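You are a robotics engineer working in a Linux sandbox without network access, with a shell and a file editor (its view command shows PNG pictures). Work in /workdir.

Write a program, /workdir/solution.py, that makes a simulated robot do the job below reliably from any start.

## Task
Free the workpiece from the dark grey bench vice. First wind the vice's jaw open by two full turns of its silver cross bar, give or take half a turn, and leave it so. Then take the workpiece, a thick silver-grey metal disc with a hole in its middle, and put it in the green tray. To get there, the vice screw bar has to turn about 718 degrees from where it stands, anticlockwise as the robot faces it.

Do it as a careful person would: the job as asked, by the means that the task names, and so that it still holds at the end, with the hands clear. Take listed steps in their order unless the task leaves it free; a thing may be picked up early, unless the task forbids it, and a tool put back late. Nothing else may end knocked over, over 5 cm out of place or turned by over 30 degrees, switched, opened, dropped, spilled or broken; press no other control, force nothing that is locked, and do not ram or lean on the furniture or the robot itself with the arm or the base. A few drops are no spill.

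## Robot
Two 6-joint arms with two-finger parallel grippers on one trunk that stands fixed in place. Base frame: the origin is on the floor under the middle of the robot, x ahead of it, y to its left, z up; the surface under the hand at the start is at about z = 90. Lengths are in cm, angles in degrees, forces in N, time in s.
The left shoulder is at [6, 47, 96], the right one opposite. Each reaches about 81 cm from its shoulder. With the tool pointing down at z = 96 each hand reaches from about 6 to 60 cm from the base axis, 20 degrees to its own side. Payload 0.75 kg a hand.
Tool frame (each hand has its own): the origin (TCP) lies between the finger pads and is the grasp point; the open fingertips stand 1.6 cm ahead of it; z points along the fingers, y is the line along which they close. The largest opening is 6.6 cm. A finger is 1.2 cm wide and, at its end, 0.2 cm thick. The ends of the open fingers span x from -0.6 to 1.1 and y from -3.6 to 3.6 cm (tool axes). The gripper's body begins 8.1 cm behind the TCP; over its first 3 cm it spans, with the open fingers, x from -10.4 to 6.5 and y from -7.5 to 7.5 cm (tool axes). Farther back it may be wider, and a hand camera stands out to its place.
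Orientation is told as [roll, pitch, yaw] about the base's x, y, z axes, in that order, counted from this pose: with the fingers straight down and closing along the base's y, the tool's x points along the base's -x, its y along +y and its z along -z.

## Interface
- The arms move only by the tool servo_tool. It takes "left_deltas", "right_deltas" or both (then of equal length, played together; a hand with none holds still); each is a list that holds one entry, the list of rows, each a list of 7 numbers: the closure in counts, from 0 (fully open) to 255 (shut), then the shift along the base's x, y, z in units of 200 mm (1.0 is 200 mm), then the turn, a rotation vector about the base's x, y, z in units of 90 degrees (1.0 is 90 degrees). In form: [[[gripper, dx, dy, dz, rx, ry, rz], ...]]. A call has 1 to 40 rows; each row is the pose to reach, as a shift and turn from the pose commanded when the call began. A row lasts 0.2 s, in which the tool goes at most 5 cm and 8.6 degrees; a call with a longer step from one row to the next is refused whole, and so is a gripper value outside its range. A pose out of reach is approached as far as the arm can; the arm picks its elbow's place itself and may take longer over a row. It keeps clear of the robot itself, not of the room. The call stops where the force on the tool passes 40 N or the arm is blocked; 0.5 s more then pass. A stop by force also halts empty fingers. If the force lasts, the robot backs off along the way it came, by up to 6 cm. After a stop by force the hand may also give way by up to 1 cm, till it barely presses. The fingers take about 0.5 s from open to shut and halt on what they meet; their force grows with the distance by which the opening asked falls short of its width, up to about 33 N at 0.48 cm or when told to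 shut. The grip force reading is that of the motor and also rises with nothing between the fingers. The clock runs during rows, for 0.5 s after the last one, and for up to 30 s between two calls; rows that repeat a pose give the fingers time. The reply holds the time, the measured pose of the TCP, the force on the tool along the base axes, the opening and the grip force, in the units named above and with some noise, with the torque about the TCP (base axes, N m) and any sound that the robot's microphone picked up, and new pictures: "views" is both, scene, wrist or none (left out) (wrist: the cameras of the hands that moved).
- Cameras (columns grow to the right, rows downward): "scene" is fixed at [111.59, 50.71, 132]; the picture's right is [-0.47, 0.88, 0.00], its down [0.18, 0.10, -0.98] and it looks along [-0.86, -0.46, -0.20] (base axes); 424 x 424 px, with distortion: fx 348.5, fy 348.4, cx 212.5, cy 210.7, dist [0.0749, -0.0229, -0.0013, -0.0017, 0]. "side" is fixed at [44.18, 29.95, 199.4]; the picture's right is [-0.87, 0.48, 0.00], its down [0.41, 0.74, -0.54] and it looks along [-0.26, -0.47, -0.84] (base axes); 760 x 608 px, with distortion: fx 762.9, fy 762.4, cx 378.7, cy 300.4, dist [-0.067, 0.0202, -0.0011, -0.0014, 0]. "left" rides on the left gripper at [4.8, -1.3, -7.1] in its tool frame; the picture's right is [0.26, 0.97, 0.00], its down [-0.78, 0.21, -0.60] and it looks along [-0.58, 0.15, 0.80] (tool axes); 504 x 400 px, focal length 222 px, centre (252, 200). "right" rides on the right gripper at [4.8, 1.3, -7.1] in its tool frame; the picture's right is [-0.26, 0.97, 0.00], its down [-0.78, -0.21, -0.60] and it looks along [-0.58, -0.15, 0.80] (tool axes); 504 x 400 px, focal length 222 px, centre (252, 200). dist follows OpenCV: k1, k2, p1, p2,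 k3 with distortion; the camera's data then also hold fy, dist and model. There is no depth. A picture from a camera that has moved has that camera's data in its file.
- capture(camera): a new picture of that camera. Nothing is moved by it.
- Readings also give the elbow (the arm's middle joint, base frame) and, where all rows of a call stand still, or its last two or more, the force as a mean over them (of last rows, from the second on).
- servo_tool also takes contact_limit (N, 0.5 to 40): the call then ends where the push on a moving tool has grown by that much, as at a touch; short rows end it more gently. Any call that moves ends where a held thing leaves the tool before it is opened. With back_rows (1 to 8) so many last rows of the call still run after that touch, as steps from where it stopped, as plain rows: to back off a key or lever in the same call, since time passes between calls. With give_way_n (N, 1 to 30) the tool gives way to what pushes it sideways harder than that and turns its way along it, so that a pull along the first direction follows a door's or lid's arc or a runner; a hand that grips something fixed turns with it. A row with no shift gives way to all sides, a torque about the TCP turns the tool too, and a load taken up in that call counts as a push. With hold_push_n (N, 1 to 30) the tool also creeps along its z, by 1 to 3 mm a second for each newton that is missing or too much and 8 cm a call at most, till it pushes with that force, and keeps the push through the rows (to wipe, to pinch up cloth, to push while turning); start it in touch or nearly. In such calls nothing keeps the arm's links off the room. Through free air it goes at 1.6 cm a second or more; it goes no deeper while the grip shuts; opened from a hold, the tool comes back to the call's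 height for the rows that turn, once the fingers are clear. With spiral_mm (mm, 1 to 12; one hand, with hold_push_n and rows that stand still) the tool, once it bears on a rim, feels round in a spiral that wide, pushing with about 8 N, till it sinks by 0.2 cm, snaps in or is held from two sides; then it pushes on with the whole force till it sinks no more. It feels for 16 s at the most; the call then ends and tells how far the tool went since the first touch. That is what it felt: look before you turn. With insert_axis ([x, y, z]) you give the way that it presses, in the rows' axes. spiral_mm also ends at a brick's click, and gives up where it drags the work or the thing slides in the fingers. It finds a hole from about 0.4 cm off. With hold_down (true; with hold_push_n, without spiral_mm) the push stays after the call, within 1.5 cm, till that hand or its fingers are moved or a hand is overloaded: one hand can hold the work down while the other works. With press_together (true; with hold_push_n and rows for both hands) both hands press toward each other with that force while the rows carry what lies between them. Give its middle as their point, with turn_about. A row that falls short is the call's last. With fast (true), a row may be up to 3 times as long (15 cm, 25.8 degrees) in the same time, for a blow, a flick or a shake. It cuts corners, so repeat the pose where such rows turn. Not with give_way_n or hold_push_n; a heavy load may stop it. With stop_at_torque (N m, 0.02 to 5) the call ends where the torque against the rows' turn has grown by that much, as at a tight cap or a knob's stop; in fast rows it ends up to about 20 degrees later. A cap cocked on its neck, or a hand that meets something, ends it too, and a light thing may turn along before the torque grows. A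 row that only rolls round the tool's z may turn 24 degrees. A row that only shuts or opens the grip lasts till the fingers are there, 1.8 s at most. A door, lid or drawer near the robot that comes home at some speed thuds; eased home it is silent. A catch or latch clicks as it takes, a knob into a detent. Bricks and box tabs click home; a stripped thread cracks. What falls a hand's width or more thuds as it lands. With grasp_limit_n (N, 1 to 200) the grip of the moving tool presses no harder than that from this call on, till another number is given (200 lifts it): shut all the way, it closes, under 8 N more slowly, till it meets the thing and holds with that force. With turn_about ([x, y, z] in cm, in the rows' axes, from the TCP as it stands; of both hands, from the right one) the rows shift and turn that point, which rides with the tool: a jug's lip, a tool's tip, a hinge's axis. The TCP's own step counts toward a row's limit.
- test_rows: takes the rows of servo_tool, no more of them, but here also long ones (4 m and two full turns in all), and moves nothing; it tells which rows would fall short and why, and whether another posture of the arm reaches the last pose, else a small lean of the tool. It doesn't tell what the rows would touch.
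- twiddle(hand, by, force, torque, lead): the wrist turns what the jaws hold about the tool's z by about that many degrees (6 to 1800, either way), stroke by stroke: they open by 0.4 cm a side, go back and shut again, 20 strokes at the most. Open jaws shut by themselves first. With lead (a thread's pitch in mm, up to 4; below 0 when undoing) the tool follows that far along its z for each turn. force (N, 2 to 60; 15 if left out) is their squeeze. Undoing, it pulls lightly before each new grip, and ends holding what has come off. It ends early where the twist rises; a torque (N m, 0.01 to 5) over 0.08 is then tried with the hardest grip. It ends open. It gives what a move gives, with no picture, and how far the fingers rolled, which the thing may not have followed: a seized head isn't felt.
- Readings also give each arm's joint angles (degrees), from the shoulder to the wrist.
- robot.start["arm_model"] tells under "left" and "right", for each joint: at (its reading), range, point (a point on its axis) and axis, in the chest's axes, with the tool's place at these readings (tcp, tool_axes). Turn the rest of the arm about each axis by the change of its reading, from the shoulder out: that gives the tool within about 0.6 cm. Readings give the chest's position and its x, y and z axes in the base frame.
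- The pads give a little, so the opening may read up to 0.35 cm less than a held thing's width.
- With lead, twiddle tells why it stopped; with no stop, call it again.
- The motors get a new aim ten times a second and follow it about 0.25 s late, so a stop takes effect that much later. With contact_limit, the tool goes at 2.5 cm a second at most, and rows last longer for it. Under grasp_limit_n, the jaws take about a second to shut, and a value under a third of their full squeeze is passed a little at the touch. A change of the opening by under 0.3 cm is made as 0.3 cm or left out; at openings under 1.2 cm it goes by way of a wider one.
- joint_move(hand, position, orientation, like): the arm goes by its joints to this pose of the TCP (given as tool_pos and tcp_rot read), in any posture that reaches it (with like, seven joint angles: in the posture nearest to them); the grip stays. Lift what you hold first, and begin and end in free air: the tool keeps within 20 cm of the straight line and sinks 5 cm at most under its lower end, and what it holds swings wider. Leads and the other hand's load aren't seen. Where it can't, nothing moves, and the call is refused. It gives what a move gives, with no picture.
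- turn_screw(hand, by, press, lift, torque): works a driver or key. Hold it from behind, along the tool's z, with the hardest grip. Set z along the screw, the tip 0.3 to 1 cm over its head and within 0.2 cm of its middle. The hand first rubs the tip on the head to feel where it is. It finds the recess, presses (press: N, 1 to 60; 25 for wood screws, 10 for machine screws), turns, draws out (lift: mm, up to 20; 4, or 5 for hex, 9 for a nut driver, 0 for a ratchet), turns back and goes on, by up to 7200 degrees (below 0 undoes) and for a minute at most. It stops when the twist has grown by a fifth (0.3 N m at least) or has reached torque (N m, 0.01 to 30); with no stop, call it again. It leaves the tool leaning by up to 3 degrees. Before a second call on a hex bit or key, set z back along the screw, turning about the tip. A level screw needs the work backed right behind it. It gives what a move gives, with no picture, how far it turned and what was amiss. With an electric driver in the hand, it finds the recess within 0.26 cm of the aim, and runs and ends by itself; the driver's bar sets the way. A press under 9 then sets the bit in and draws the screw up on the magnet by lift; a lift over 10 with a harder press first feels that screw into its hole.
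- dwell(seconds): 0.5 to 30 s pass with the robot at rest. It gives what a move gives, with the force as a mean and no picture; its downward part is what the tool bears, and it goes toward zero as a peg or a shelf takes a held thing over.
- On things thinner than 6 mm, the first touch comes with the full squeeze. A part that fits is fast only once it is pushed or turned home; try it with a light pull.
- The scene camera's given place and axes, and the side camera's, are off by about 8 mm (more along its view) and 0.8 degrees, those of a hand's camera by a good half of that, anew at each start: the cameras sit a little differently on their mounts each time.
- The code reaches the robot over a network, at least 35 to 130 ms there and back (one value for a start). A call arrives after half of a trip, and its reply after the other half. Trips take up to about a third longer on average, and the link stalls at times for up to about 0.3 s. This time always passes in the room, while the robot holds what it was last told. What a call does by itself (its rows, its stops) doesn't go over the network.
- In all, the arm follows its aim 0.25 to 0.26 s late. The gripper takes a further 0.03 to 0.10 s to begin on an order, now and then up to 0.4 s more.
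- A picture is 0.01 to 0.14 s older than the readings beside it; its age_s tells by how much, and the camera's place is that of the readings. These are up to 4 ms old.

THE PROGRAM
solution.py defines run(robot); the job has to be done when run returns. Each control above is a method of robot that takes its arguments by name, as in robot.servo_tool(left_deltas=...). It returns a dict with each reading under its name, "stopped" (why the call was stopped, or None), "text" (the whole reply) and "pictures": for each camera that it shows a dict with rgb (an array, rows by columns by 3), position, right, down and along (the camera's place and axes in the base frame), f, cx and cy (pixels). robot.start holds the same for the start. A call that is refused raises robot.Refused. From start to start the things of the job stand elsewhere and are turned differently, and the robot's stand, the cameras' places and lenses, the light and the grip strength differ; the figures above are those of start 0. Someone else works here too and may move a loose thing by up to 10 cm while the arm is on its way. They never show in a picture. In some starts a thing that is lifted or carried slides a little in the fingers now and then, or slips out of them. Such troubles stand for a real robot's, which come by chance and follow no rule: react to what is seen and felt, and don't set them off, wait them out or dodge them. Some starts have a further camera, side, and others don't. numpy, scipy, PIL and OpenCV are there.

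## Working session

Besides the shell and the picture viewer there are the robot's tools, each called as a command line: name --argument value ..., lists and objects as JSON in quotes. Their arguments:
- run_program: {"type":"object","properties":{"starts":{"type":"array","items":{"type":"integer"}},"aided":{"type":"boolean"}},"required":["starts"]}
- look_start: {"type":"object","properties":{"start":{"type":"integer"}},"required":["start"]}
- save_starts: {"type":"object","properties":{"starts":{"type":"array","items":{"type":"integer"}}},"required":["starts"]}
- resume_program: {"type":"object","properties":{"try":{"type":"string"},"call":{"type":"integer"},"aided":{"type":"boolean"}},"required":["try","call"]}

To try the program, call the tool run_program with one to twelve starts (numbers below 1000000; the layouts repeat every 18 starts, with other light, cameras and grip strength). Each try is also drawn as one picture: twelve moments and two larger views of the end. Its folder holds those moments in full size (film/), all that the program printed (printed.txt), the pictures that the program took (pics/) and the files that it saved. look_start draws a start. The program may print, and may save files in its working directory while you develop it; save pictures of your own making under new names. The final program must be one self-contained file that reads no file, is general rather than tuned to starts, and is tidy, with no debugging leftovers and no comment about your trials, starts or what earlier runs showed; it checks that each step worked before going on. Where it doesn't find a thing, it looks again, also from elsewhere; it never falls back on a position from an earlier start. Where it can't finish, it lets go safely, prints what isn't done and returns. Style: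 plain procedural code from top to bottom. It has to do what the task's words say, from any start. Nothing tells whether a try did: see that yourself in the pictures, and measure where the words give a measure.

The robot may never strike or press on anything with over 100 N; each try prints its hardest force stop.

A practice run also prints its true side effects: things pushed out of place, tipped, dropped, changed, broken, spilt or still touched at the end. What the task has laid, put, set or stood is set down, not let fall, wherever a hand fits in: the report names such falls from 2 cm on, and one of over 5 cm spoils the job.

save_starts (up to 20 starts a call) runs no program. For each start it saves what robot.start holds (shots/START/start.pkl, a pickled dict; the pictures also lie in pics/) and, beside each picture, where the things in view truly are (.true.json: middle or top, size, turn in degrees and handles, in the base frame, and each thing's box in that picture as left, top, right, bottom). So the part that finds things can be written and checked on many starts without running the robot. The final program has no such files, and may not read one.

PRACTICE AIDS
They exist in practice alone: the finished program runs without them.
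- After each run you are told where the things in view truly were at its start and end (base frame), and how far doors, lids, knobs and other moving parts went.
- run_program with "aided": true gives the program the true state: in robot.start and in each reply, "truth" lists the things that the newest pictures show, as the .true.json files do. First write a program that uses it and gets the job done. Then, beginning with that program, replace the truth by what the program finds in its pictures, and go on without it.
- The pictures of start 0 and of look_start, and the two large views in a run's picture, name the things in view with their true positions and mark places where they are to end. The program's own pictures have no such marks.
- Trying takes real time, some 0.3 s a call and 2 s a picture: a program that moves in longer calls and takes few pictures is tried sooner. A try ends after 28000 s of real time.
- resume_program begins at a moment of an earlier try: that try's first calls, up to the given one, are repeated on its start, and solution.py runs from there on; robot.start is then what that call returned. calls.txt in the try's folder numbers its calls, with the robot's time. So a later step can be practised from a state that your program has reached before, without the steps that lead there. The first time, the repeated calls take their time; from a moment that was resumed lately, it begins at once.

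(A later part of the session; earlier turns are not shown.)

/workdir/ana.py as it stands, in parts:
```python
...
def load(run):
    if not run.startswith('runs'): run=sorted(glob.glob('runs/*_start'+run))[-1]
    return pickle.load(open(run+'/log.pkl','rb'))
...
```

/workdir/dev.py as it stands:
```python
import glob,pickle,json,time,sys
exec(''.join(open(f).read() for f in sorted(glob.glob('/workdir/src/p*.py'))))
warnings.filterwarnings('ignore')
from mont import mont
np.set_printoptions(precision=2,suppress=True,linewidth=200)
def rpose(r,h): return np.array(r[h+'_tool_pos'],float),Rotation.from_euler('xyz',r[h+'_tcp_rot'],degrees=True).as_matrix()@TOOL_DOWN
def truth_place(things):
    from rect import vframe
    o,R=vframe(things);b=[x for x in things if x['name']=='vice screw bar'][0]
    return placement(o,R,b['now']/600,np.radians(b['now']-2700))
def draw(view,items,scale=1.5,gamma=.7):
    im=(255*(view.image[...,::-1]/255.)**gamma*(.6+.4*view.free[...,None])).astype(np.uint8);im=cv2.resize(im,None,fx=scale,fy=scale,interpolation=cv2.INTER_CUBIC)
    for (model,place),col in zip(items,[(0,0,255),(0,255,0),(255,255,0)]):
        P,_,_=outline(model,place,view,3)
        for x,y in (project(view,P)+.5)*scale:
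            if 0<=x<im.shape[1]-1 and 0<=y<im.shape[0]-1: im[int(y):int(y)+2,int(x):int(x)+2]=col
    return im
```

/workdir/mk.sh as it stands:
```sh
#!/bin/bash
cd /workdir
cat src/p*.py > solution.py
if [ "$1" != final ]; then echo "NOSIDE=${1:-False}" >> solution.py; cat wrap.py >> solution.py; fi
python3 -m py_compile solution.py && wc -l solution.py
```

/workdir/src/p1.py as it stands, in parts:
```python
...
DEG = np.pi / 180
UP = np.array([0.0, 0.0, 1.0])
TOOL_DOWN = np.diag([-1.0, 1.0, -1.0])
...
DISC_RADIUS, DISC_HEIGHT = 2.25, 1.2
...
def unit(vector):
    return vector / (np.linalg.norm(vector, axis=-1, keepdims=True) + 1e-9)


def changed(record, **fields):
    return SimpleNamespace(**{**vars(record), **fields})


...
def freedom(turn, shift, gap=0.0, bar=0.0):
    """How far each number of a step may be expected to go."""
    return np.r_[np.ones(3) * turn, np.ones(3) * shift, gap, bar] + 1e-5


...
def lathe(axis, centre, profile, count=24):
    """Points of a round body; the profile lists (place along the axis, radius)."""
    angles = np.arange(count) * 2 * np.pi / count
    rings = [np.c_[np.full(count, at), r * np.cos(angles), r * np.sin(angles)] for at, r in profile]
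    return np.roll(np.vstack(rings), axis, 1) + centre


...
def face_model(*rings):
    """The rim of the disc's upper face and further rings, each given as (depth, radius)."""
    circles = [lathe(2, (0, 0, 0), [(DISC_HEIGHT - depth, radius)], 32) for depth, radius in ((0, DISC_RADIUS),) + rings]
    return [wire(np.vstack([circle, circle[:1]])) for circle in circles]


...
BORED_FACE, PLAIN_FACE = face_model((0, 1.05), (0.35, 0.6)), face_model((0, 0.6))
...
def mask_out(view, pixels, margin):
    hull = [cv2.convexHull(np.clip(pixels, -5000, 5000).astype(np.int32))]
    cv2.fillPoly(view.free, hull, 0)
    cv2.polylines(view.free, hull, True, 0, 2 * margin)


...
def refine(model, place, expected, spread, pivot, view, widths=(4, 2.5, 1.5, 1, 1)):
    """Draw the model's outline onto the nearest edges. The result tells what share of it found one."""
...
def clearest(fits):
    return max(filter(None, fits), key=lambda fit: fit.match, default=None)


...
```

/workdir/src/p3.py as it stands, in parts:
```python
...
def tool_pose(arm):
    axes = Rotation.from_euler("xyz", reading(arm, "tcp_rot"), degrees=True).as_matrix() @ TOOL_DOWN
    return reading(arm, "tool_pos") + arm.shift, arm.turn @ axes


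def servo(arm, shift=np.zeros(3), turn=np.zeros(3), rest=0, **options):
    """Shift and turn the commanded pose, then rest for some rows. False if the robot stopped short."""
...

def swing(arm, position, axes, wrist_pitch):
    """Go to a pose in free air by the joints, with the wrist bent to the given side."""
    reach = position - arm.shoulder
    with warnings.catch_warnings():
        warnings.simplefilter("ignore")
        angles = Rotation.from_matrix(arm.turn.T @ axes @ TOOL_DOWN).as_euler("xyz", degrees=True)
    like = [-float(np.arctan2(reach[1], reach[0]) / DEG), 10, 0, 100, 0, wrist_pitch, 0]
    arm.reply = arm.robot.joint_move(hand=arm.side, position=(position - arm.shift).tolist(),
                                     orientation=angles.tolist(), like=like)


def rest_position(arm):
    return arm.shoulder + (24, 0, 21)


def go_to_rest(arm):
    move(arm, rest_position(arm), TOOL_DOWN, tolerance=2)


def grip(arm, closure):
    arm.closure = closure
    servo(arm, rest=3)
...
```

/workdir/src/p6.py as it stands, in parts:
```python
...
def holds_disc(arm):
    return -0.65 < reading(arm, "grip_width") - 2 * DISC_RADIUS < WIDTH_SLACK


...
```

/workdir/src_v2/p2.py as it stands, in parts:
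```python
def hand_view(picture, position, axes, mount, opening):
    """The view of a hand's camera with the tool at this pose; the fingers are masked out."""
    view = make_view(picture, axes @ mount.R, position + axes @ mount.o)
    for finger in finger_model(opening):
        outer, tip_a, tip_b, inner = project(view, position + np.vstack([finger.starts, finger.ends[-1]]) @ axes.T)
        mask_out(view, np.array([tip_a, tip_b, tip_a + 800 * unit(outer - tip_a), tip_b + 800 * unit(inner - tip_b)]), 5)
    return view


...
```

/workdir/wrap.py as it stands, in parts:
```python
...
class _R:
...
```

```bash
cd /workdir; cat src/p5.py src/p6.py src/p9.py; ls
```

```text
# ---------------------------------------------------------------- looking for the disc and the tray

LEAN = 9 * DEG                  # keeps the hand's camera off the vice when the fingers are in the tray
# Lookouts: the place of the tool in the vice's axes and its lean.
OVER_JAWS, OVER_ANVIL, OVER_TRAY = (5, 0, LEAN), (-13, 0, 30 * DEG), (-16, 0, LEAN)
AROUND_VICE = [(-6, -13, 25 * DEG), (-6, 12, 25 * DEG), (-20, -13, LEAN), (-28, 0, LEAN), (-20, 10, LEAN)]


def ground_grid(view, height, reach, step):
    """Points of a level plane around the spot that the camera looks down on."""
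    middle = view.o[:2] + view.R[:2, 2] * 8
    marks = np.arange(-reach, reach, step)
    return np.stack(np.meshgrid(middle[0] + marks, middle[1] + marks, [height], indexing="ij"), -1)[:, :, 0]


def surface_heights(vice, tray, points):
    """The height of the vice's top, the tray or else the bench at each point."""
    heights = np.full(len(points), vice.o[2])
    for body, place in [(body, vice) for body in VICE] + [(body, tray) for body in TRAY]:
        planes = face_planes(body, place)
        limits = -(points[:, :2] @ planes[:, :2].T + planes[:, 3]) / (planes[:, 2] + 1e-6)
        upward = planes[:, 2] + 1e-6 > 0
        top = limits[:, upward].min(1)
        heights = np.where(top > limits[:, ~upward].max(1), np.maximum(heights, top), heights)
    return heights


def resting_poses(ground, step):
    """For a disc over each point of a grid of heights: its height and axes where it lies lowest."""
    slopes = rot([(0, 0, 0)] + [tilt * DEG * np.array([np.cos(way), np.sin(way), 0])
                                for tilt in (16, 32, 48) for way in np.arange(0, 360, 22.5) * DEG])
    underside = lathe(2, (0, 0, 0), [(0, 0.4 * DISC_RADIUS), (0, 0.9 * DISC_RADIUS)], 12)
    heights = np.array([np.max([np.roll(ground, -np.round(point[:2] / step).astype(int), (0, 1)) - point[2]
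                                for point in underside @ slope.T], 0) for slope in slopes])
    return heights.min(0).ravel(), slopes[heights.argmin(0).ravel()]


def find_disc(view, vice, tray):
    """The disc, wherever the view shows it; or None.

    It may lie flat on what is under its middle, lean on the vice or the tray, or lie on some flat
    thing on the bench. A less likely way of lying has to match better to be believed.
    """
    step = 0.25
    grid = ground_grid(view, 0, 24, step)
    spots = grid.reshape(-1, 3)
    ground = surface_heights(vice, tray, spots)
    level = np.broadcast_to(np.eye(3), (len(spots), 3, 3))
    ways = [(0.0, ground, level), (0.04, *resting_poses(ground.reshape(grid.shape[:2]), step)),
            (0.07, np.where(ground > vice.o[2], ground, ground + 1.5), level)]
    marks = np.vstack([ring.starts[::2] for ring in BORED_FACE])
    directions = np.vstack([(ring.ends - ring.starts)[::2] for ring in BORED_FACE])
    maps, fits = edge_maps(view, 3), []
    for handicap, heights, slopes in ways:
        spots[:, 2] = heights
        turns = slopes.transpose(0, 2, 1)
        score = votes(maps, *edge_normals(view, spots[:, None] + marks @ turns, directions @ turns))
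        score *= in_sight(VICE, vice, view, spots + slopes[:, :, 2] * DISC_HEIGHT)
        peaks = np.flatnonzero(score == ndimage.maximum_filter(score.reshape(grid.shape[:2]), 5).ravel())
        for k in peaks[np.argsort(-score[peaks])[:7]]:
            fit = match_disc(view, vice, placement(spots[k], slopes[k]), 8 * DEG, 0.52)
            if fit and not is_bolt(view, vice, fit):
                fits.append(changed(fit, match=fit.match - handicap))
    return clearest(fits)


def match_disc(view, vice, disc, tilt=2 * DEG, least=0.42):
    """The disc, either face up, near the place where it is expected; or None."""
    spread = freedom(tilt, np.array([0.6, 0.6, 0.3]))
    fit = clearest(refine(face, disc, disc, spread, disc.o, changed(view, vice=vice)) for face in (BORED_FACE, PLAIN_FACE))
    return fit if fit.match > least and fit.merit > 10 and unit(view.o - fit.o) @ fit.R[:, 2] > 0.5 else None


def is_bolt(view, vice, disc):
    """Whether what looks like the disc's hole is one of the bolts in the vice's foot."""
    sight = unit(disc.o + disc.R[:, 2] * DISC_HEIGHT - view.o)
    return np.linalg.norm(np.cross(vice.o + BOLT_HEADS @ vice.R.T - view.o, sight), axis=1).min() < 0.8


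def find_tray(view, vice):
    """The tray: the rectangle of its size that covers the most green and the least else; or None."""
    step = 1 / 3
    spots = ground_grid(view, vice.o[2] + 0.75 * TRAY_HEIGHT, 30, step)
    pixels = project(view, spots)
    evidence = 2 * sample(tray_paint(view), pixels) - sample(view.free, pixels)
    evidence *= in_sight(VICE, vice, view, spots.reshape(-1, 3)).reshape(evidence.shape)
    x, y = np.mgrid[-27:28, -27:28] * step
    best = None
    for yaw in np.arange(0, 180, 5) * DEG:
        inside = ((abs(x * np.cos(yaw) + y * np.sin(yaw)) < TRAY_LENGTH / 2)
                  & (abs(y * np.cos(yaw) - x * np.sin(yaw)) < TRAY_WIDTH / 2))
        share = cv2.filter2D(evidence, -1, inside / inside.sum(), borderType=cv2.BORDER_CONSTANT)
        if share.max() > (best.share if best else 0.12):
            middle = spots[np.unravel_index(share.argmax(), share.shape)]
            best = changed(placement((*middle[:2], vice.o[2]), rot(UP * yaw)), share=share.max())
    return best


def in_tray(disc, tray):
    x, y, z = abs(tray.R.T @ (disc.o - tray.o))
    return (x < TRAY_LENGTH / 2 - DISC_RADIUS and y < TRAY_WIDTH / 2 - DISC_RADIUS and z < TRAY_FLOOR + 0.7
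            and disc.R[2, 2] > np.cos(12 * DEG))


def in_corner(disc, tray):
    """Whether the tray's walls leave no room for the fingers beside the disc."""
    x, y, _ = abs(tray.R.T @ (disc.o - tray.o))
    return np.hypot(TRAY_LENGTH / 2 - x, TRAY_WIDTH / 2 - y) < 5.2


def search(arm, vice, name, lookouts, finder, *known):
    """Look for a thing from one lookout after another, till the finder sees it."""
    for x, y, lean in lookouts:
        move_near(arm, *over_vice(vice, x, y, 20, lean))
        thing = finder(look(arm, vice), vice, *known)
        if thing:
            return thing
    raise RuntimeError(f"the {name} was not found")


# ---------------------------------------------------------------- moving the disc

CARRY_HEIGHT = JAW_HEIGHT + 1.8     # of the fingertips over the bench
GRASP_HEIGHT = 0.15                 # of the fingertips over the disc's underside
WIDTH_SLACK = 0.2                   # a wider grip holds something else than the disc
GRASP_YAWS = np.arange(-180, 180, 15) * DEG
GRASP_LEANS = np.array([-22, -9, 9, 22, 35]) * DEG


def tips_pose(tips, axes):
    """The tool's pose with the middle of its fingertips at this point."""
    return tips - axes @ (FINGER_MIDDLE, 0, FINGER_REACH), axes


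def fingertips(arm):
    position, axes = tool_pose(arm)
    return position + axes @ (FINGER_MIDDLE, 0, FINGER_REACH)


def holds_disc(arm):
    return -0.65 < reading(arm, "grip_width") - 2 * DISC_RADIUS < WIDTH_SLACK


def roomiest(arm, vice, tray, tips, choices):
    """Of these axes for the tool, those that are easy to reach and keep the open hand clear of vice, tray and bench."""
    usual = over_vice(vice, 0, 0, 0, LEAN)[1]
    margin = 0.5 * np.array([(1, 0, 0), (-1, 0, 0), (0, 1, 0), (0, -1, 0)])

    def cost(axes):
        points = (tips_pose(tips, axes)[0] + HAND @ axes.T + margin[:, None]).reshape(-1, 3)
        overlap = np.maximum(surface_heights(vice, tray, points) - points[:, 2], 0).max()
        stretch = overreach(arm, *tips_pose(np.r_[tips[:2], vice.o[2] + CARRY_HEIGHT], axes))
        awkward = np.linalg.norm(rotvec(axes @ usual.T)) / (100 * DEG)
        return overlap + 0.1 * stretch + 0.3 * awkward + 10 * max(awkward - 1.1, 0)

    return min(choices, key=cost)


def rise(arm, vice, axes, aside=np.zeros(3)):
    """Lift the fingertips to where they clear the jaws, going aside by so much on the way."""
    tips = fingertips(arm) + aside
    return move(arm, *tips_pose(np.r_[tips[:2], max(tips[2], vice.o[2] + CARRY_HEIGHT)], axes), stride=1.5)


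def plan_grasp(arm, vice, tray, disc):
    """The disc's slope, and the tool's axes for taking it by the rim."""
    slope = disc.R if disc.R[2, 2] < np.cos(10 * DEG) else np.eye(3)
    choices = [slope @ rot(UP * yaw) @ over_vice(vice, 0, 0, 0, lean)[1] for yaw in GRASP_YAWS for lean in GRASP_LEANS]
    return slope, roomiest(arm, vice, tray, disc.o + slope[:, 2] * GRASP_HEIGHT, choices)


def reach(arm, vice, tips, axes, stride, tolerance):
    """Bring the fingertips to a point; by way of the carrying height if it is far off or the hand has to turn."""
    turn = np.linalg.norm(rotvec(axes @ tool_pose(arm)[1].T))
    if np.linalg.norm((tips - fingertips(arm))[:2]) > 3.5 or turn > 20 * DEG:
        rise(arm, vice, tool_pose(arm)[1])
        move(arm, *tips_pose(np.r_[tips[:2], vice.o[2] + CARRY_HEIGHT + 1], axes))
    move(arm, *tips_pose(tips, axes), stride, tolerance)


def close_on_disc(arm, axes):
    """Shut the fingers; again a little higher if they meet the wider slide that the disc lies on."""
    grip(arm, 255)
    for _ in range(2):
        if reading(arm, "grip_width") > 2 * DISC_RADIUS + WIDTH_SLACK:
            grip(arm, 0)
            move(arm, *tips_pose(fingertips(arm) + 0.35 * UP, axes), tolerance=0.12)
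            grip(arm, 255)


def pick_up(arm, vice, tray, disc):
    """Try to take the disc and lift it. Gives the tool's axes at which it is level in the fingers."""
    for height, stride, tolerance in ((5.5, 60, 0.5), (2.0, 1.2, 0.25), (GRASP_HEIGHT, 0.8, 0.12)):
        astride = height == GRASP_HEIGHT
        if not astride:
            slope, axes = plan_grasp(arm, vice, tray, disc)
        for _ in range(3):
            reach(arm, vice, disc.o + slope[:, 2] * height, axes, stride, tolerance)
            view = look(arm, vice)
            seen = match_disc(view, vice, disc)
            if astride or (seen and seen.match > 0.62):
                disc = seen or disc
            else:
                disc = clearest([seen, find_disc(view, vice, tray)])
            if not disc:
                return None
            miss = slope.T @ (fingertips(arm) - disc.o) - UP * height
            if np.linalg.norm(miss[:2]) < 0.2 + 2 * tolerance and abs(miss[2]) < 0.05 + tolerance:
                break
    close_on_disc(arm, axes)
    to_middle = (vice.o + vice.R[:, 0] * vice.gap / 2 - disc.o) * (1, 1, 0)
    between_jaws = np.linalg.norm(to_middle) < vice.gap / 2
    if holds_disc(arm) and not rise(arm, vice, axes, to_middle * between_jaws):
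        grip(arm, 0)
    return slope.T @ axes


def lower_till_touch(arm, spot):
    """Feel down to the spot: the disc has touched when the tool stays behind its steps and the force rises."""
    behind, free_force = 0.0, np.inf
    for _ in range(14):
        before = fingertips(arm)
        if not servo(arm, np.r_[0.5 * (spot - before)[:2], -0.35]) or not holds_disc(arm):
            return
        behind = max(0.0, behind + 0.3 - (before - fingertips(arm))[2])
        force = reading(arm, "contact_force")[2]
        if behind == 0:
            free_force = force
        pressed = behind > 0.6 or (behind > 0.2 and force > free_force + 8)
        if behind > 1.1 or (pressed and fingertips(arm)[2] < spot[2] + 1.3):
            servo(arm, UP * (behind + 0.7))
            return


def resting_spot(vice, tray):
    """The middle of the tray's floor, a little to the side away from the vice."""
    return tray.o + UP * TRAY_FLOOR + 0.7 * unit(tray.o - (vice.o - 6 * vice.R[:, 0]))


def carry_to_tray(arm, vice, tray, level_axes):
    """Carry the disc over the tray and lower it till it lies there. False if it slips or the tray has gone."""
    axes = roomiest(arm, vice, tray, resting_spot(vice, tray) + UP * GRASP_HEIGHT,
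                    [rot(UP * yaw) @ level_axes for yaw in GRASP_YAWS])
    for height, stride in ((CARRY_HEIGHT - TRAY_FLOOR, 6), (7.0, 3), (2.0, 3)):
        move(arm, *tips_pose(resting_spot(vice, tray) + UP * height, axes), stride, tolerance=0.5)
        if not holds_disc(arm):
            return False
        seen = find_tray(look(arm, vice) if height > JAW_HEIGHT else take_view(arm), vice)
        if not seen or np.linalg.norm(seen.o - tray.o) > 2:
            return False
        tray = seen
    lower_till_touch(arm, resting_spot(vice, tray))
    return True


def let_go(arm, vice):
    """Open the fingers, at first only as far as is needed between the tray's walls, and lift them clear."""
    grip(arm, min(arm.closure, 36))
    rise(arm, vice, tool_pose(arm)[1])
    grip(arm, 0)


def put_aside(arm, vice, level_axes):
    """Lay the disc on the vice's anvil."""
    anvil = vice.o + vice.R @ ANVIL_TOP
    reach(arm, vice, anvil + UP * 2, level_axes, 3, 0.5)
    lower_till_touch(arm, anvil)


def move_disc(arm, vice):
    """Set the disc down in the tray, taking it up again wherever it slips to, till a picture shows it lying there."""
    lookouts = [OVER_JAWS, OVER_ANVIL, OVER_TRAY]
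    level_axes, laid, seen_in_tray = None, False, 0
    try:
        for _ in range(20):
            tray = search(arm, vice, "tray", [OVER_TRAY] + AROUND_VICE, find_tray)
            if not holds_disc(arm):
                disc = search(arm, vice, "disc", lookouts + AROUND_VICE, find_disc, tray)
                seen_in_tray += in_tray(disc, tray)
                if in_tray(disc, tray) and (laid or in_corner(disc, tray) or seen_in_tray > 3):
                    return
                level_axes = pick_up(arm, vice, tray, disc)
                lookouts = [OVER_TRAY, OVER_ANVIL, OVER_JAWS]
            laid = holds_disc(arm) and carry_to_tray(arm, vice, tray, level_axes)
            if laid or not holds_disc(arm):
                let_go(arm, vice)
            else:
                rise(arm, vice, tool_pose(arm)[1])
        raise RuntimeError("the disc did not come to lie in the tray")
    except RuntimeError:
        if holds_disc(arm):
            put_aside(arm, vice, level_axes)
        raise


# ---------------------------------------------------------------- the job

def withdraw(arm):
    """Open the fingers and draw the hand back and up, clear of the work."""
    grip(arm, 0)
    position, axes = tool_pose(arm)
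    if position[2] < BENCH_HEIGHT + 18:
        servo(arm, -6 * axes[:, 2])
        servo(arm, UP * max(BENCH_HEIGHT + 20 - tool_pose(arm)[0][2], 0))


def run(robot):
    arms = [make_arm(robot, side) for side in ("left", "right")]
    undone = ["winding the vice open by two turns", "putting the disc in the tray"]
    try:
        vice, picker = find_vice(robot, arms)
        winder = max(arms, key=lambda arm: unit(arm.shoulder - vice.o) @ vice.R[:, 0])
        open_vice(winder, picker, vice)
        undone.pop(0)
        move_disc(picker, vice)
        undone.pop(0)
        go_to_rest(picker)
        print("The disc lies in the tray.")
    except (RuntimeError, robot.Refused) as trouble:
        print(f"Stopped: {trouble}. Not done: {' and '.join(undone)}.")
        for arm in arms:
            withdraw(arm)
D.pkl
D2.pkl
D3.pkl
M.pkl
MR.pkl
MR1.pkl
__pycache__
ana.py
ba.py
ba2.py
ba3.py
crop.py
dev.py
dsamp.py
exp1.py
exp2.py
exp3.py
exp4.py
fits.pkl
kin.py
lib.py
mk.sh
mont.py
pics
rect.py
runs
shots
solution.py
src
src_v1
src_v2
start0
summ.py
t1.py
t10.py
t11.py
t12.py
t13.py
t14.py
t15.py
t16.py
t17.py
t18.py
t19.py
t2.py
t20.py
t21.py
t22.py
t23.py
t24.py
t25.py
t26.py
t27.py
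t28.py
t29.py
t3.py
t30.py
t31.py
t4.py
t5.py
t6.py
t7.py
t8.py
t9.py
tools.py
v
vis.py
wrap.py
wrap2.py
wrap3.py
```

```bash
cd /workdir; ls runs | tail -30; tail -12 runs/019_start402/calls.txt | cut -c1-260; cat wrap.py; cat t31.py
```

```text
015_start319
015_start320
016_start301
016_start303
017_start301
017_start304
018_start401
018_start402
018_start403
018_start404
018_start405
018_start406
018_start407
018_start408
018_start409
018_start410
018_start411
018_start412
019_start211
019_start313
019_start402
019_start406
019_start411
019_start413
019_start414
019_start415
019_start416
019_start417
019_start418
019_start419
126 155.3 s capture
127 157.5 s servo_tool
128 158.2 s servo_tool
129 159.0 s servo_tool
130 159.8 s servo_tool
131 160.6 s servo_tool
132 161.3 s servo_tool
133 161.4 s capture
134 164.0 s servo_tool
135 165.6 s servo_tool
136 167.0 s servo_tool
137 168.4 s servo_tool


import pickle as _pk, traceback as _tb
_LOG = []
_run = run
class _R:
    def __init__(s, r):
        s._r = r; s.start = r.start; s.Refused = r.Refused
        if NOSIDE and 'side' in s.start['pictures']:
            s.start = dict(s.start, pictures={k: v for k, v in s.start['pictures'].items() if k != 'side'})
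        _LOG.append(('start', {}, r.start))
    def __getattr__(s, n):
        def f(**kw):
            r = getattr(s._r, n)(**kw); _LOG.append((n, kw, r))
            if r.get('stopped'): print('STOP', len(_LOG) - 1, str(r['stopped'])[:100])
            return r
        return f
_mv = match_vice
def match_vice(arm, vice, view, *a):
    fit = _mv(arm, vice, view, *a)
    _LOG.append(('fit', dict(side=arm.side, prior=vars(vice).copy(), fit=vars(fit).copy(), args=a, pose=tool_pose(arm), mount=vars(arm.mount), turn=arm.turn, shift=arm.shift), {}))
    return fit
def run(robot):
    try: _run(_R(robot))
    except Exception: print(_tb.format_exc()[-800:])
    _pk.dump(_LOG, open('log.pkl', 'wb'))
from ana import *
for run in sorted(glob.glob('runs/0*')):
    if int(run[5:8])<14: continue
    L=load(run);o=[]
    for i,(n,kw,r) in enumerate(L):
        if n=='joint_move':
            p=[x for x in L[:i] if x[0] in('servo_tool','start','joint_move')][-1][2]
            o.append(f"{np.array(p['left_joint angles']).round().astype(int)}>{np.array(r['left_joint angles']).round().astype(int)} {r['t']-p['t']:.0f}s")
    if sys.argv[1] in run or len(o)<2: print(run[5:8],run.split('start')[1],*o)
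L=load('runs/019_start402')
for n,kw,r in L[-8:]:
    if n=='servo_tool': print({k:np.array(v[0][-1]).round(2) for k,v in kw.items()},r['left_tool_pos'],r['left_tcp_rot'],r['left_joint angles'],r['right_tool_pos'],r['right_joint angles'])
print(L[0][2]['arm_model']['left']['range'])
print([x for x in L if x[0]=='joint_move'][0][2]['text'][-500:])
```

```bash
cd /workdir; cat > solution.py <<'EOF'
import numpy as np
def run(robot):
    s = robot.start
    print(s['left_tool_pos'], s['left_tcp_rot'], s['left_joint angles'], s['right_tool_pos'])
    for name,pos in [('same',[30,47,117]),('same',[30,47,117]),('up',[30,47,121]),('in',[30,42,117]),('fwd',[35,47,117]),('near',[30,25,120]),('near2',[30,10,120])]:
        like=[-float(np.degrees(np.arctan2(pos[1]-47,pos[0]-6))),10,0,100,0,100,0]
        try:
            r=robot.joint_move(hand='left',position=pos,orientation=[0,0,0],like=like)
            print(name,'OK',r['t'],r['left_joint angles'],r['left_tool_pos']); break
        except robot.Refused as e:
            print(name,'refused',e)
EOF
python3 - <<'EOF'
import sys; sys.argv=['x','402']
from ana import *
L=load('runs/019_start402')
print(L[0][2]['arm_model']['left']['range'])
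for n,kw,r in L:
    if n=='joint_move': print(kw, r['left_joint angles'])
L=load('runs/018_start402')
for n,kw,r in L:
    if n=='joint_move': print(kw, r['left_joint angles'])
EOF
```

```text
[[-175.0, 175.0], [-104.0, 70.0], [0.0, 0.0], [2.0, 178.0], [-175.0, 175.0], [-105.0, 126.0], [-175.0, 175.0]]
{'hand': 'left', 'position': [11.578140005070106, -8.904741097399732, 110.1107146145221], 'orientation': [0.0, -80.0, -41.29789108149575], 'like': [84.27857819947984, 10, 0, 100, 0, -60, 0]} [101.9, 18.8, 0.0, 89.4, 91.6, -58.7, -75.5]
{'hand': 'left', 'position': [11.555386033797946, -8.917659507186741, 110.1040152819116], 'orientation': [0.0, -80.00000000000001, -41.250129059514705], 'like': [84.30298840319995, 10, 0, 100, 0, -60, 0]} [101.9, 19.0, 0.0, 88.6, 91.9, -58.8, -75.5]
{'hand': 'left', 'position': [31.905428303724207, 48.30140736373245, 116.8319239208366], 'orientation': [-1.9397112544730355, 2.6059113436413055, -0.6908567635359113], 'like': [-0.0, 10, 0, 100, 0, 100, 0]} [-3.8, -12.3, 0.0, 84.5, 1.8, 112.3, -4.4]
```

resume_program --try "019_start402" --call 135

```text
start 402: the program ran to its end; ended at 170 s after 1 calls; force stops 0; side effects: none; picture: runs/020_start402/film.png
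truly, at the start (base frame, cm): vice screw bar middle [19.1, -14.8, 95.8], turned to 2701.7 degrees (shut 0.0, open 4680.0); seal carrier middle [25.5, -22.0, 99.3], turned -135.0 degrees; green weighing tray middle [38.9, -36.1, 90.8], turned -135.0 degrees; vice jaw middle [24.6, -20.4, 97.3], slid to 4.5 (shut 0.0, open 8.0); ink pad middle [47.7, -51.2, 90.8], turned -135.0 degrees
truly, at the end (base frame, cm): vice screw bar middle [18.2, -14.0, 95.8], turned to 3420.3 degrees (shut 0.0, open 4680.0); seal carrier middle [24.7, -21.2, 99.2], turned -135.0 degrees; green weighing tray middle [38.9, -36.1, 90.8], turned -135.0 degrees; ink pad middle [47.7, -51.2, 90.8], turned -135.0 degrees; vice jaw middle [23.8, -19.6, 97.3], slid to 5.7 (shut 0.0, open 8.0); rubber stamp middle [58.0, -62.2, 93.9], turned -125.0 degrees; job card middle [61.5, -44.5, 90.0], turned -131.0 degrees
truly, parts that move: vice screw bar turns from 0 (shut) to 4680 (open) degrees: 2701.7 at the start, 2701.7 to 3420.3 on the way, 3420.3 at the end; vice jaw slides from 0 (shut) to 80 (open) mm: 45 at the start, 45 to 57 on the way, 57 at the end
[13.11, -7.69, 109.48] [-14.5, -78.9, -27.4] [100.2, 15.9, 0.0, 93.6, 90.2, -56.5, -70.9] [30.03, -47.42, 117.67]
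same OK 169.6 [-0.1, -17.4, 0.0, 88.8, 0.4, 110.5, -0.4] [30.49, 46.92, 116.02]
```

```bash
cd /workdir; cat runs/019_start402/printed.txt; python3 - <<'EOF'
import sys; sys.argv=['x','402']
from ana import *
from scipy.spatial.transform import Rotation
L=load('runs/019_start402')
fits=[x for x in L if x[0]=='fit' and x[1]['side']=='left']
f=fits[-1][1]
vice=f['prior'];fit=f['fit']
turn=vice['R']@fit['R'].T
pos=f['pose'][0]
shift=f['shift']+vice['o']+turn@(pos-fit['o'])-pos
T=turn@f['turn']
print(shift, Rotation.from_matrix(T.T).as_euler('xyz',degrees=True))
s=L[0][2]
sh=np.array(s["chest position"]) + s["arm_model"]['left']["point"][1] @ np.array(s["chest axes"])
print(sh+(24,0,21)-shift)
EOF
```

```text
Stopped: it found no way there; nothing moved. Not done: winding the vice open by two turns and putting the disc in the tray.
[-1.9  -1.35  0.14] [-1.81  2.54 -0.75]
[ 31.88  48.32 116.85]
```

```bash
cd /workdir; cat > solution.py <<'EOF'
import numpy as np
def run(robot):
    s = robot.start
    p0=np.array([31.88,48.32,116.85])
    for name,d,o in [('same',[0,0,0],1),('same',[0,0,0],1),('up',[0,0,4],1),('in',[0,-5,0],1),('fwd',[5,0,0],1),('plain',[0,0,0],0)]:
        pos=(p0+d).tolist()
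        like=[0,10,0,100,0,100,0]
        try:
            r=robot.joint_move(hand='left',position=pos,orientation=[-1.81*o,2.54*o,-0.75*o],like=like)
            print(name,'OK',r['t'],r['left_joint angles'],r['left_tool_pos']); break
        except robot.Refused as e:
            print(name,'refused',e)
EOF
```

```text
(no output)
```

resume_program --try "019_start402" --call 135

```text
start 402: the program ran to its end; ended at 170 s after 1 calls; force stops 0; side effects: none; picture: runs/021_start402/film.png
truly, at the start (base frame, cm): vice screw bar middle [19.1, -14.8, 95.8], turned to 2701.7 degrees (shut 0.0, open 4680.0); seal carrier middle [25.5, -22.0, 99.3], turned -135.0 degrees; green weighing tray middle [38.9, -36.1, 90.8], turned -135.0 degrees; vice jaw middle [24.6, -20.4, 97.3], slid to 4.5 (shut 0.0, open 8.0); ink pad middle [47.7, -51.2, 90.8], turned -135.0 degrees
truly, at the end (base frame, cm): vice screw bar middle [18.2, -14.0, 95.8], turned to 3420.3 degrees (shut 0.0, open 4680.0); seal carrier middle [24.7, -21.2, 99.2], turned -135.0 degrees; green weighing tray middle [38.9, -36.1, 90.8], turned -135.0 degrees; ink pad middle [47.7, -51.2, 90.8], turned -135.0 degrees; vice jaw middle [23.8, -19.6, 97.3], slid to 5.7 (shut 0.0, open 8.0); rubber stamp middle [58.0, -62.2, 93.9], turned -125.0 degrees; job card middle [61.5, -44.5, 90.0], turned -131.0 degrees
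truly, parts that move: vice screw bar turns from 0 (shut) to 4680 (open) degrees: 2701.7 at the start, 2701.7 to 3420.3 on the way, 3420.3 at the end; vice jaw slides from 0 (shut) to 80 (open) mm: 45 at the start, 45 to 57 on the way, 57 at the end
same OK 169.6 [-4.0, -12.4, 0.0, 84.7, 1.8, 112.2, -4.5] [32.39, 48.24, 115.8]
```

```bash
cd /workdir; cat > solution.py <<'EOF'
import numpy as np
def run(robot):
    rng=np.random.default_rng(0)
    A=(np.array([11.58,-8.9,110.1]),np.array([0,-80,-41.3]),[84.3,10,0,100,0,-60,0])
    B=(np.array([31.88,48.32,116.85]),np.array([-1.81,2.54,-0.75]),[0,10,0,100,0,100,0])
    out=[]
    for k in range(60):
        p,o,like=(B,A)[k%2]
        p=p+rng.normal(0,1,3); o=o+rng.normal(0,2,3)
        for a in range(6):
            try:
                r=robot.joint_move(hand='left',position=p.tolist(),orientation=o.tolist(),like=like)
                out.append(f"{'BA'[k%2]}{a}"); break
            except robot.Refused as e:
                print(k,a,str(e)[:80])
                if a>=1:
                    robot.servo_tool(left_deltas=[[[0,0,0.1,0.1,0,0,0],[0,0,0.2,0.2,0,0,0]]])
                    p=p+(0,0,2)
        else: out.append('FAIL')
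    print(*out)
EOF
```

```text
(no output)
```

resume_program --try "019_start402" --call 135

```text
start 402: the program ran to its end; ended at 413 s after 60 calls; force stops 0; side effects: none; picture: runs/022_start402/film.png
truly, at the start (base frame, cm): vice screw bar middle [19.1, -14.8, 95.8], turned to 2701.7 degrees (shut 0.0, open 4680.0); seal carrier middle [25.5, -22.0, 99.3], turned -135.0 degrees; green weighing tray middle [38.9, -36.1, 90.8], turned -135.0 degrees; vice jaw middle [24.6, -20.4, 97.3], slid to 4.5 (shut 0.0, open 8.0); ink pad middle [47.7, -51.2, 90.8], turned -135.0 degrees
truly, at the end (base frame, cm): vice screw bar middle [18.2, -14.0, 95.8], turned to 3420.3 degrees (shut 0.0, open 4680.0); seal carrier middle [24.7, -21.2, 99.2], turned -135.0 degrees; green weighing tray middle [38.9, -36.1, 90.8], turned -135.0 degrees; vice jaw middle [23.8, -19.6, 97.3], slid to 5.7 (shut 0.0, open 8.0); ink pad middle [47.7, -51.2, 90.8], turned -135.0 degrees; rubber stamp middle [58.0, -62.2, 93.9], turned -125.0 degrees; job card middle [61.5, -44.5, 90.0], turned -131.0 degrees
truly, parts that move: vice screw bar turns from 0 (shut) to 4680 (open) degrees: 2701.7 at the start, 2701.7 to 3420.3 on the way, 3420.3 at the end; vice jaw slides from 0 (shut) to 80 (open) mm: 45 at the start, 45 to 57 on the way, 57 at the end
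B0 A0 B0 A0 B0 A0 B0 A0 B0 A0 B0 A0 B0 A0 B0 A0 B0 A0 B0 A0 B0 A0 B0 A0 B0 A0 B0 A0 B0 A0 B0 A0 B0 A0 B0 A0 B0 A0 B0 A0 B0 A0 B0 A0 B0 A0 B0 A0 B0 A0 B0 A0 B0 A0 B0 A0 B0 A0 B0 A0
```

```bash
cd /workdir; cp -r src src_v3; python3 - <<'EOF'
p='src/p3.py'
s=open(p).read()
old=s[s.index('def swing('):s.index('def rest_position')]
new='''def swing(arm, position, axes, wrist_pitch):
    """Go to a pose in free air by the joints, with the wrist bent to the given side.

    Where the robot finds no way, it is asked again from a place higher up and nearer the arm's own side.
    """
    reach = position - arm.shoulder
    with warnings.catch_warnings():
        warnings.simplefilter("ignore")
        angles = Rotation.from_matrix(arm.turn.T @ axes @ TOOL_DOWN).as_euler("xyz", degrees=True)
    like = [-float(np.arctan2(reach[1], reach[0]) / DEG), 10, 0, 100, 0, wrist_pitch, 0]
    for raised in range(6):
        try:
            arm.reply = arm.robot.joint_move(hand=arm.side, position=(position - arm.shift + UP * raised).tolist(),
                                             orientation=angles.tolist(), like=like)
            return
        except arm.robot.Refused:
            servo(arm, 2 * UP + 3 * unit(rest_position(arm) - tool_pose(arm)[0]))
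    raise RuntimeError(f"the {arm.side} arm found no way to its next pose")


'''
s=s.replace(old,new)
open(p,'w').write(s)
EOF
cat > wrap4.py <<'EOF'

_getattr = _R.__getattr__
_cnt = [0]
def _ga(s, n):
    f = _getattr(s, n)
    if n != 'joint_move': return f
    def g(**kw):
        _cnt[0] += 1
        if _cnt[0] % 5: raise s.Refused('injected')
        r = f(**kw); print('swing ok after', _cnt[0]); return r
    return g
_R.__getattr__ = _ga
EOF
./mk.sh True && cat wrap4.py >> solution.py
```

```text
1079 solution.py
```

run_program --starts '[402,403,404,405]'

```text
start 402: the program ran to its end; ended at 259 s after 206 calls; force stops 0; side effects: none; picture: runs/023_start402/film.png
truly, at the start (base frame, cm): vice screw bar middle [19.1, -14.8, 95.8], turned to 2701.7 degrees (shut 0.0, open 4680.0); seal carrier middle [25.5, -22.0, 99.3], turned -135.0 degrees; green weighing tray middle [38.9, -36.1, 90.8], turned -135.0 degrees; vice jaw middle [24.6, -20.4, 97.3], slid to 4.5 (shut 0.0, open 8.0); ink pad middle [47.7, -51.2, 90.8], turned -135.0 degrees
truly, at the end (base frame, cm): vice screw bar middle [18.2, -14.0, 95.8], turned to 3420.6 degrees (shut 0.0, open 4680.0); seal carrier middle [39.1, -36.6, 91.0], turned -138.0 degrees; green weighing tray middle [39.0, -36.0, 90.8], turned -135.0 degrees; ink pad middle [47.7, -51.2, 90.8], turned -135.0 degrees; vice jaw middle [23.8, -19.6, 97.3], slid to 5.7 (shut 0.0, open 8.0); rubber stamp middle [58.0, -62.2, 93.9], turned -125.0 degrees; job card middle [61.5, -44.5, 90.0], turned -131.0 degrees
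truly, parts that move: vice screw bar turns from 0 (shut) to 4680 (open) degrees: 2701.7 at the start, 2701.7 to 3420.6 on the way, 3420.6 at the end; vice jaw slides from 0 (shut) to 80 (open) mm: 45 at the start, 45 to 57 on the way, 57 at the end
swing ok after 5
swing ok after 10
The bar has turned by 719 degrees, the jaw by 1.20 cm.
The disc lies in the tray.

start 403: the program ran to its end; ended at 265 s after 207 calls; force stops 0; side effects: none; picture: runs/023_start403/film.png
truly, at the start (base frame, cm): vice screw bar middle [22.6, -11.3, 95.8], turned to 2701.7 degrees (shut 0.0, open 4680.0); seal carrier middle [29.1, -18.5, 99.3], turned -135.0 degrees; green weighing tray middle [42.4, -32.5, 90.8], turned -135.0 degrees; vice jaw middle [28.2, -16.9, 97.3], slid to 4.5 (shut 0.0, open 8.0); ink pad middle [51.3, -47.7, 90.8], turned -135.0 degrees; job card middle [65.1, -41.0, 90.0], turned -131.0 degrees; rubber stamp middle [61.5, -58.7, 93.9], turned -125.0 degrees
truly, at the end (base frame, cm): vice screw bar middle [21.8, -10.4, 95.8], turned to 3420.4 degrees (shut 0.0, open 4680.0); seal carrier middle [42.6, -32.9, 91.0], turned -134.0 degrees; green weighing tray middle [42.5, -32.5, 90.8], turned -135.0 degrees; ink pad middle [51.3, -47.7, 90.8], turned -135.0 degrees; vice jaw middle [27.3, -16.0, 97.3], slid to 5.7 (shut 0.0, open 8.0); rubber stamp middle [61.5, -58.7, 93.9], turned -125.0 degrees; job card middle [65.1, -41.0, 90.0], turned -131.0 degrees
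truly, parts that move: vice screw bar turns from 0 (shut) to 4680 (open) degrees: 2701.7 at the start, 2701.7 to 3420.4 on the way, 3420.4 at the end; vice jaw slides from 0 (shut) to 80 (open) mm: 45 at the start, 45 to 57 on the way, 57 at the end
swing ok after 5
swing ok after 10
The bar has turned by 719 degrees, the jaw by 1.20 cm.
The disc lies in the tray.

start 404: the program ran to its end; ended at 277 s after 213 calls; force stops 0; side effects: none; picture: runs/023_start404/film.png
truly, at the start (base frame, cm): vice screw bar middle [22.6, -11.3, 95.8], turned to 2701.7 degrees (shut 0.0, open 4680.0); seal carrier middle [29.1, -18.5, 99.3], turned -135.0 degrees; green weighing tray middle [42.4, -32.5, 90.8], turned -135.0 degrees; vice jaw middle [28.2, -16.9, 97.3], slid to 4.5 (shut 0.0, open 8.0); ink pad middle [51.3, -47.7, 90.8], turned -135.0 degrees; job card middle [65.1, -41.0, 90.0], turned -131.0 degrees
truly, at the end (base frame, cm): vice screw bar middle [21.8, -10.4, 95.8], turned to 3420.7 degrees (shut 0.0, open 4680.0); seal carrier middle [42.7, -32.9, 91.0], turned -136.0 degrees; green weighing tray middle [42.4, -32.5, 90.8], turned -135.0 degrees; ink pad middle [51.3, -47.7, 90.8], turned -135.0 degrees; vice jaw middle [27.3, -16.0, 97.3], slid to 5.7 (shut 0.0, open 8.0); rubber stamp middle [61.5, -58.7, 93.9], turned -125.0 degrees; job card middle [65.1, -41.0, 90.0], turned -131.0 degrees
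truly, parts that move: vice screw bar turns from 0 (shut) to 4680 (open) degrees: 2701.7 at the start, 2701.7 to 3420.7 on the way, 3420.7 at the end; vice jaw slides from 0 (shut) to 80 (open) mm: 45 at the start, 45 to 57 on the way, 57 at the end
swing ok after 5
swing ok after 10
The bar has turned by 719 degrees, the jaw by 1.19 cm.
The disc lies in the tray.

start 405: the program ran to its end; ended at 262 s after 214 calls; force stops 0; side effects: none; picture: runs/023_start405/film.png
truly, at the start (base frame, cm): vice screw bar middle [29.7, -11.3, 95.8], turned to 2701.7 degrees (shut 0.0, open 4680.0); seal carrier middle [36.1, -18.5, 99.3], turned -135.0 degrees; green weighing tray middle [49.5, -32.5, 90.8], turned -135.0 degrees; vice jaw middle [35.2, -16.9, 97.3], slid to 4.5 (shut 0.0, open 8.0)
truly, at the end (base frame, cm): vice screw bar middle [28.8, -10.4, 95.8], turned to 3421.5 degrees (shut 0.0, open 4680.0); seal carrier middle [49.9, -33.3, 91.0], turned -167.0 degrees; green weighing tray middle [49.5, -32.5, 90.8], turned -135.0 degrees; vice jaw middle [34.4, -16.0, 97.3], slid to 5.7 (shut 0.0, open 8.0); ink pad middle [58.3, -47.7, 90.8], turned -135.0 degrees
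truly, parts that move: vice screw bar turns from 0 (shut) to 4680 (open) degrees: 2701.7 at the start, 2701.7 to 3421.5 on the way, 3421.5 at the end; vice jaw slides from 0 (shut) to 80 (open) mm: 45 at the start, 45 to 57 on the way, 57 at the end
swing ok after 5
swing ok after 10
The bar has turned by 720 degrees, the jaw by 1.21 cm.
The disc lies in the tray.
```

```bash
cd /workdir; cat > wrap5.py <<'EOF'

_pick = pick_up
_ft = find_tray
_held = [False]
def pick_up(*a):
    r = _pick(*a); _held[0] = holds_disc(a[0]); return r
def find_tray(*a):
    return None if _held[0] else _ft(*a)
EOF
./mk.sh True && cat wrap5.py >> solution.py
```

```text
1079 solution.py
```

run_program --starts '[403,414]'

```text
start 403: the program ran to its end; ended at 272 s after 200 calls; force stops 0; side effects: none; picture: runs/024_start403/film.png
truly, at the start (base frame, cm): vice screw bar middle [22.6, -11.3, 95.8], turned to 2701.7 degrees (shut 0.0, open 4680.0); seal carrier middle [29.1, -18.5, 99.3], turned -135.0 degrees; green weighing tray middle [42.4, -32.5, 90.8], turned -135.0 degrees; vice jaw middle [28.2, -16.9, 97.3], slid to 4.5 (shut 0.0, open 8.0); ink pad middle [51.3, -47.7, 90.8], turned -135.0 degrees; job card middle [65.1, -41.0, 90.0], turned -131.0 degrees; rubber stamp middle [61.5, -58.7, 93.9], turned -125.0 degrees
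truly, at the end (base frame, cm): vice screw bar middle [21.8, -10.4, 95.8], turned to 3420.0 degrees (shut 0.0, open 4680.0); seal carrier middle [37.0, -26.4, 100.2], turned -134.0 degrees; green weighing tray middle [42.4, -32.5, 90.8], turned -135.0 degrees; vice jaw middle [27.3, -16.0, 97.3], slid to 5.7 (shut 0.0, open 8.0); ink pad middle [51.3, -47.7, 90.8], turned -135.0 degrees; job card middle [65.1, -41.0, 90.0], turned -131.0 degrees; rubber stamp middle [61.5, -58.7, 93.9], turned -125.0 degrees
truly, parts that move: vice screw bar turns from 0 (shut) to 4680 (open) degrees: 2701.7 at the start, 2701.7 to 3420 on the way, 3420 at the end; vice jaw slides from 0 (shut) to 80 (open) mm: 45 at the start, 45 to 57 on the way, 57 at the end
The bar has turned by 718 degrees, the jaw by 1.19 cm.
Stopped: the tray was not found. Not done: putting the disc in the tray.

start 414: the program ran to its end; ended at 277 s after 199 calls; force stops 0; side effects: none; picture: runs/024_start414/film.png
truly, at the start (base frame, cm): vice screw bar middle [22.6, -18.4, 95.8], turned to 2701.7 degrees (shut 0.0, open 4680.0); seal carrier middle [29.1, -25.5, 99.3], turned -135.0 degrees; green weighing tray middle [42.4, -39.6, 90.8], turned -135.0 degrees; vice jaw middle [28.2, -23.9, 97.3], slid to 4.5 (shut 0.0, open 8.0); ink pad middle [51.2, -54.8, 90.8], turned -135.0 degrees
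truly, at the end (base frame, cm): vice screw bar middle [21.8, -17.5, 95.8], turned to 3420.6 degrees (shut 0.0, open 4680.0); seal carrier middle [36.7, -32.8, 100.2], turned -135.0 degrees; green weighing tray middle [42.4, -39.6, 90.8], turned -135.0 degrees; vice jaw middle [27.3, -23.1, 97.3], slid to 5.7 (shut 0.0, open 8.0); ink pad middle [51.2, -54.8, 90.8], turned -135.0 degrees; job card middle [65.1, -48.1, 90.0], turned -131.0 degrees; rubber stamp middle [61.5, -65.8, 93.9], turned -125.0 degrees
truly, parts that move: vice screw bar turns from 0 (shut) to 4680 (open) degrees: 2701.7 at the start, 2701.7 to 3420.6 on the way, 3420.6 at the end; vice jaw slides from 0 (shut) to 80 (open) mm: 45 at the start, 45 to 57 on the way, 57 at the end
The bar has turned by 719 degrees, the jaw by 1.19 cm.
Stopped: the tray was not found. Not done: putting the disc in the tray.
```

```bash
cd /workdir; ./mk.sh final; awk 'length>120{print FILENAME": "FNR": "length}' solution.py; python3 -m pyflakes solution.py 2>&1 | head; python3 - <<'EOF'
import ast,re
s=open('solution.py').read()
t=ast.parse(s)
names=set()
for n in t.body:
    if isinstance(n,ast.FunctionDef): names.add(n.name)
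    if isinstance(n,ast.Assign):
        for x in ast.walk(n.targets[0]):
            if isinstance(x,ast.Name): names.add(x.id)
for n in sorted(names):
    if len(re.findall(r'\b'+n+r'\b',s))<2: print('unused',n)
for f in ast.walk(t):
    if isinstance(f,ast.FunctionDef):
        used={x.id for x in ast.walk(f) if isinstance(x,ast.Name) and isinstance(x.ctx,ast.Load)}
        for a in f.args.args:
            if a.arg not in used: print('unused arg',f.name,a.arg)
        for x in ast.walk(f):
            if isinstance(x,ast.Name) and isinstance(x.ctx,ast.Store) and x.id not in used and x.id!='_': print('unused var',f.name,x.id)
EOF
grep -n "open(\|pickle\|truth\|print(" solution.py
```

```text
1052 solution.py
solution.py: 147: 121
solution.py: 386: 121
solution.py: 800: 123
python3.13: No module named pyflakes
unused run
726:            print(f"The bar has turned by {turned / DEG:.0f} degrees, the jaw by {vice.gap - first_gap:.2f} cm.")
1048:        print("The disc lies in the tray.")
1050:        print(f"Stopped: {trouble}. Not done: {' and '.join(undone)}.")
```

```bash
cd /workdir; python3 - <<'EOF'
def rep(p,a,b):
    s=open(p).read(); assert s.count(a)==1,(p,a); open(p,'w').write(s.replace(a,b))
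rep('src/p1.py','''    circles = [lathe(2, (0, 0, 0), [(DISC_HEIGHT - depth, radius)], 32) for depth, radius in ((0, DISC_RADIUS),) + rings]
''','''    rings = ((0, DISC_RADIUS),) + rings
    circles = [lathe(2, (0, 0, 0), [(DISC_HEIGHT - depth, radius)], 32) for depth, radius in rings]
''')
rep('src/p2.py','''        mask_out(view, np.array([tip_a, tip_b, tip_a + 800 * unit(outer - tip_a), tip_b + 800 * unit(inner - tip_b)]), 5)
''','''        corners = [tip_a, tip_b, tip_a + 800 * unit(outer - tip_a), tip_b + 800 * unit(inner - tip_b)]
        mask_out(view, np.array(corners), 5)
''')
rep('src/p5.py','''    spread = freedom(tilt, np.array([0.6, 0.6, 0.3]))
    fit = clearest(refine(face, disc, disc, spread, disc.o, changed(view, vice=vice)) for face in (BORED_FACE, PLAIN_FACE))
''','''    spread, view = freedom(tilt, np.array([0.6, 0.6, 0.3])), changed(view, vice=vice)
    fit = clearest(refine(face, disc, disc, spread, disc.o, view) for face in (BORED_FACE, PLAIN_FACE))
''')
EOF
./mk.sh final; awk 'length>120{print FILENAME": "FNR": "length}' solution.py; md5sum solution.py
```

```text
1054 solution.py
f4a530c1d573872c9a5c30e426c4f929  solution.py
```

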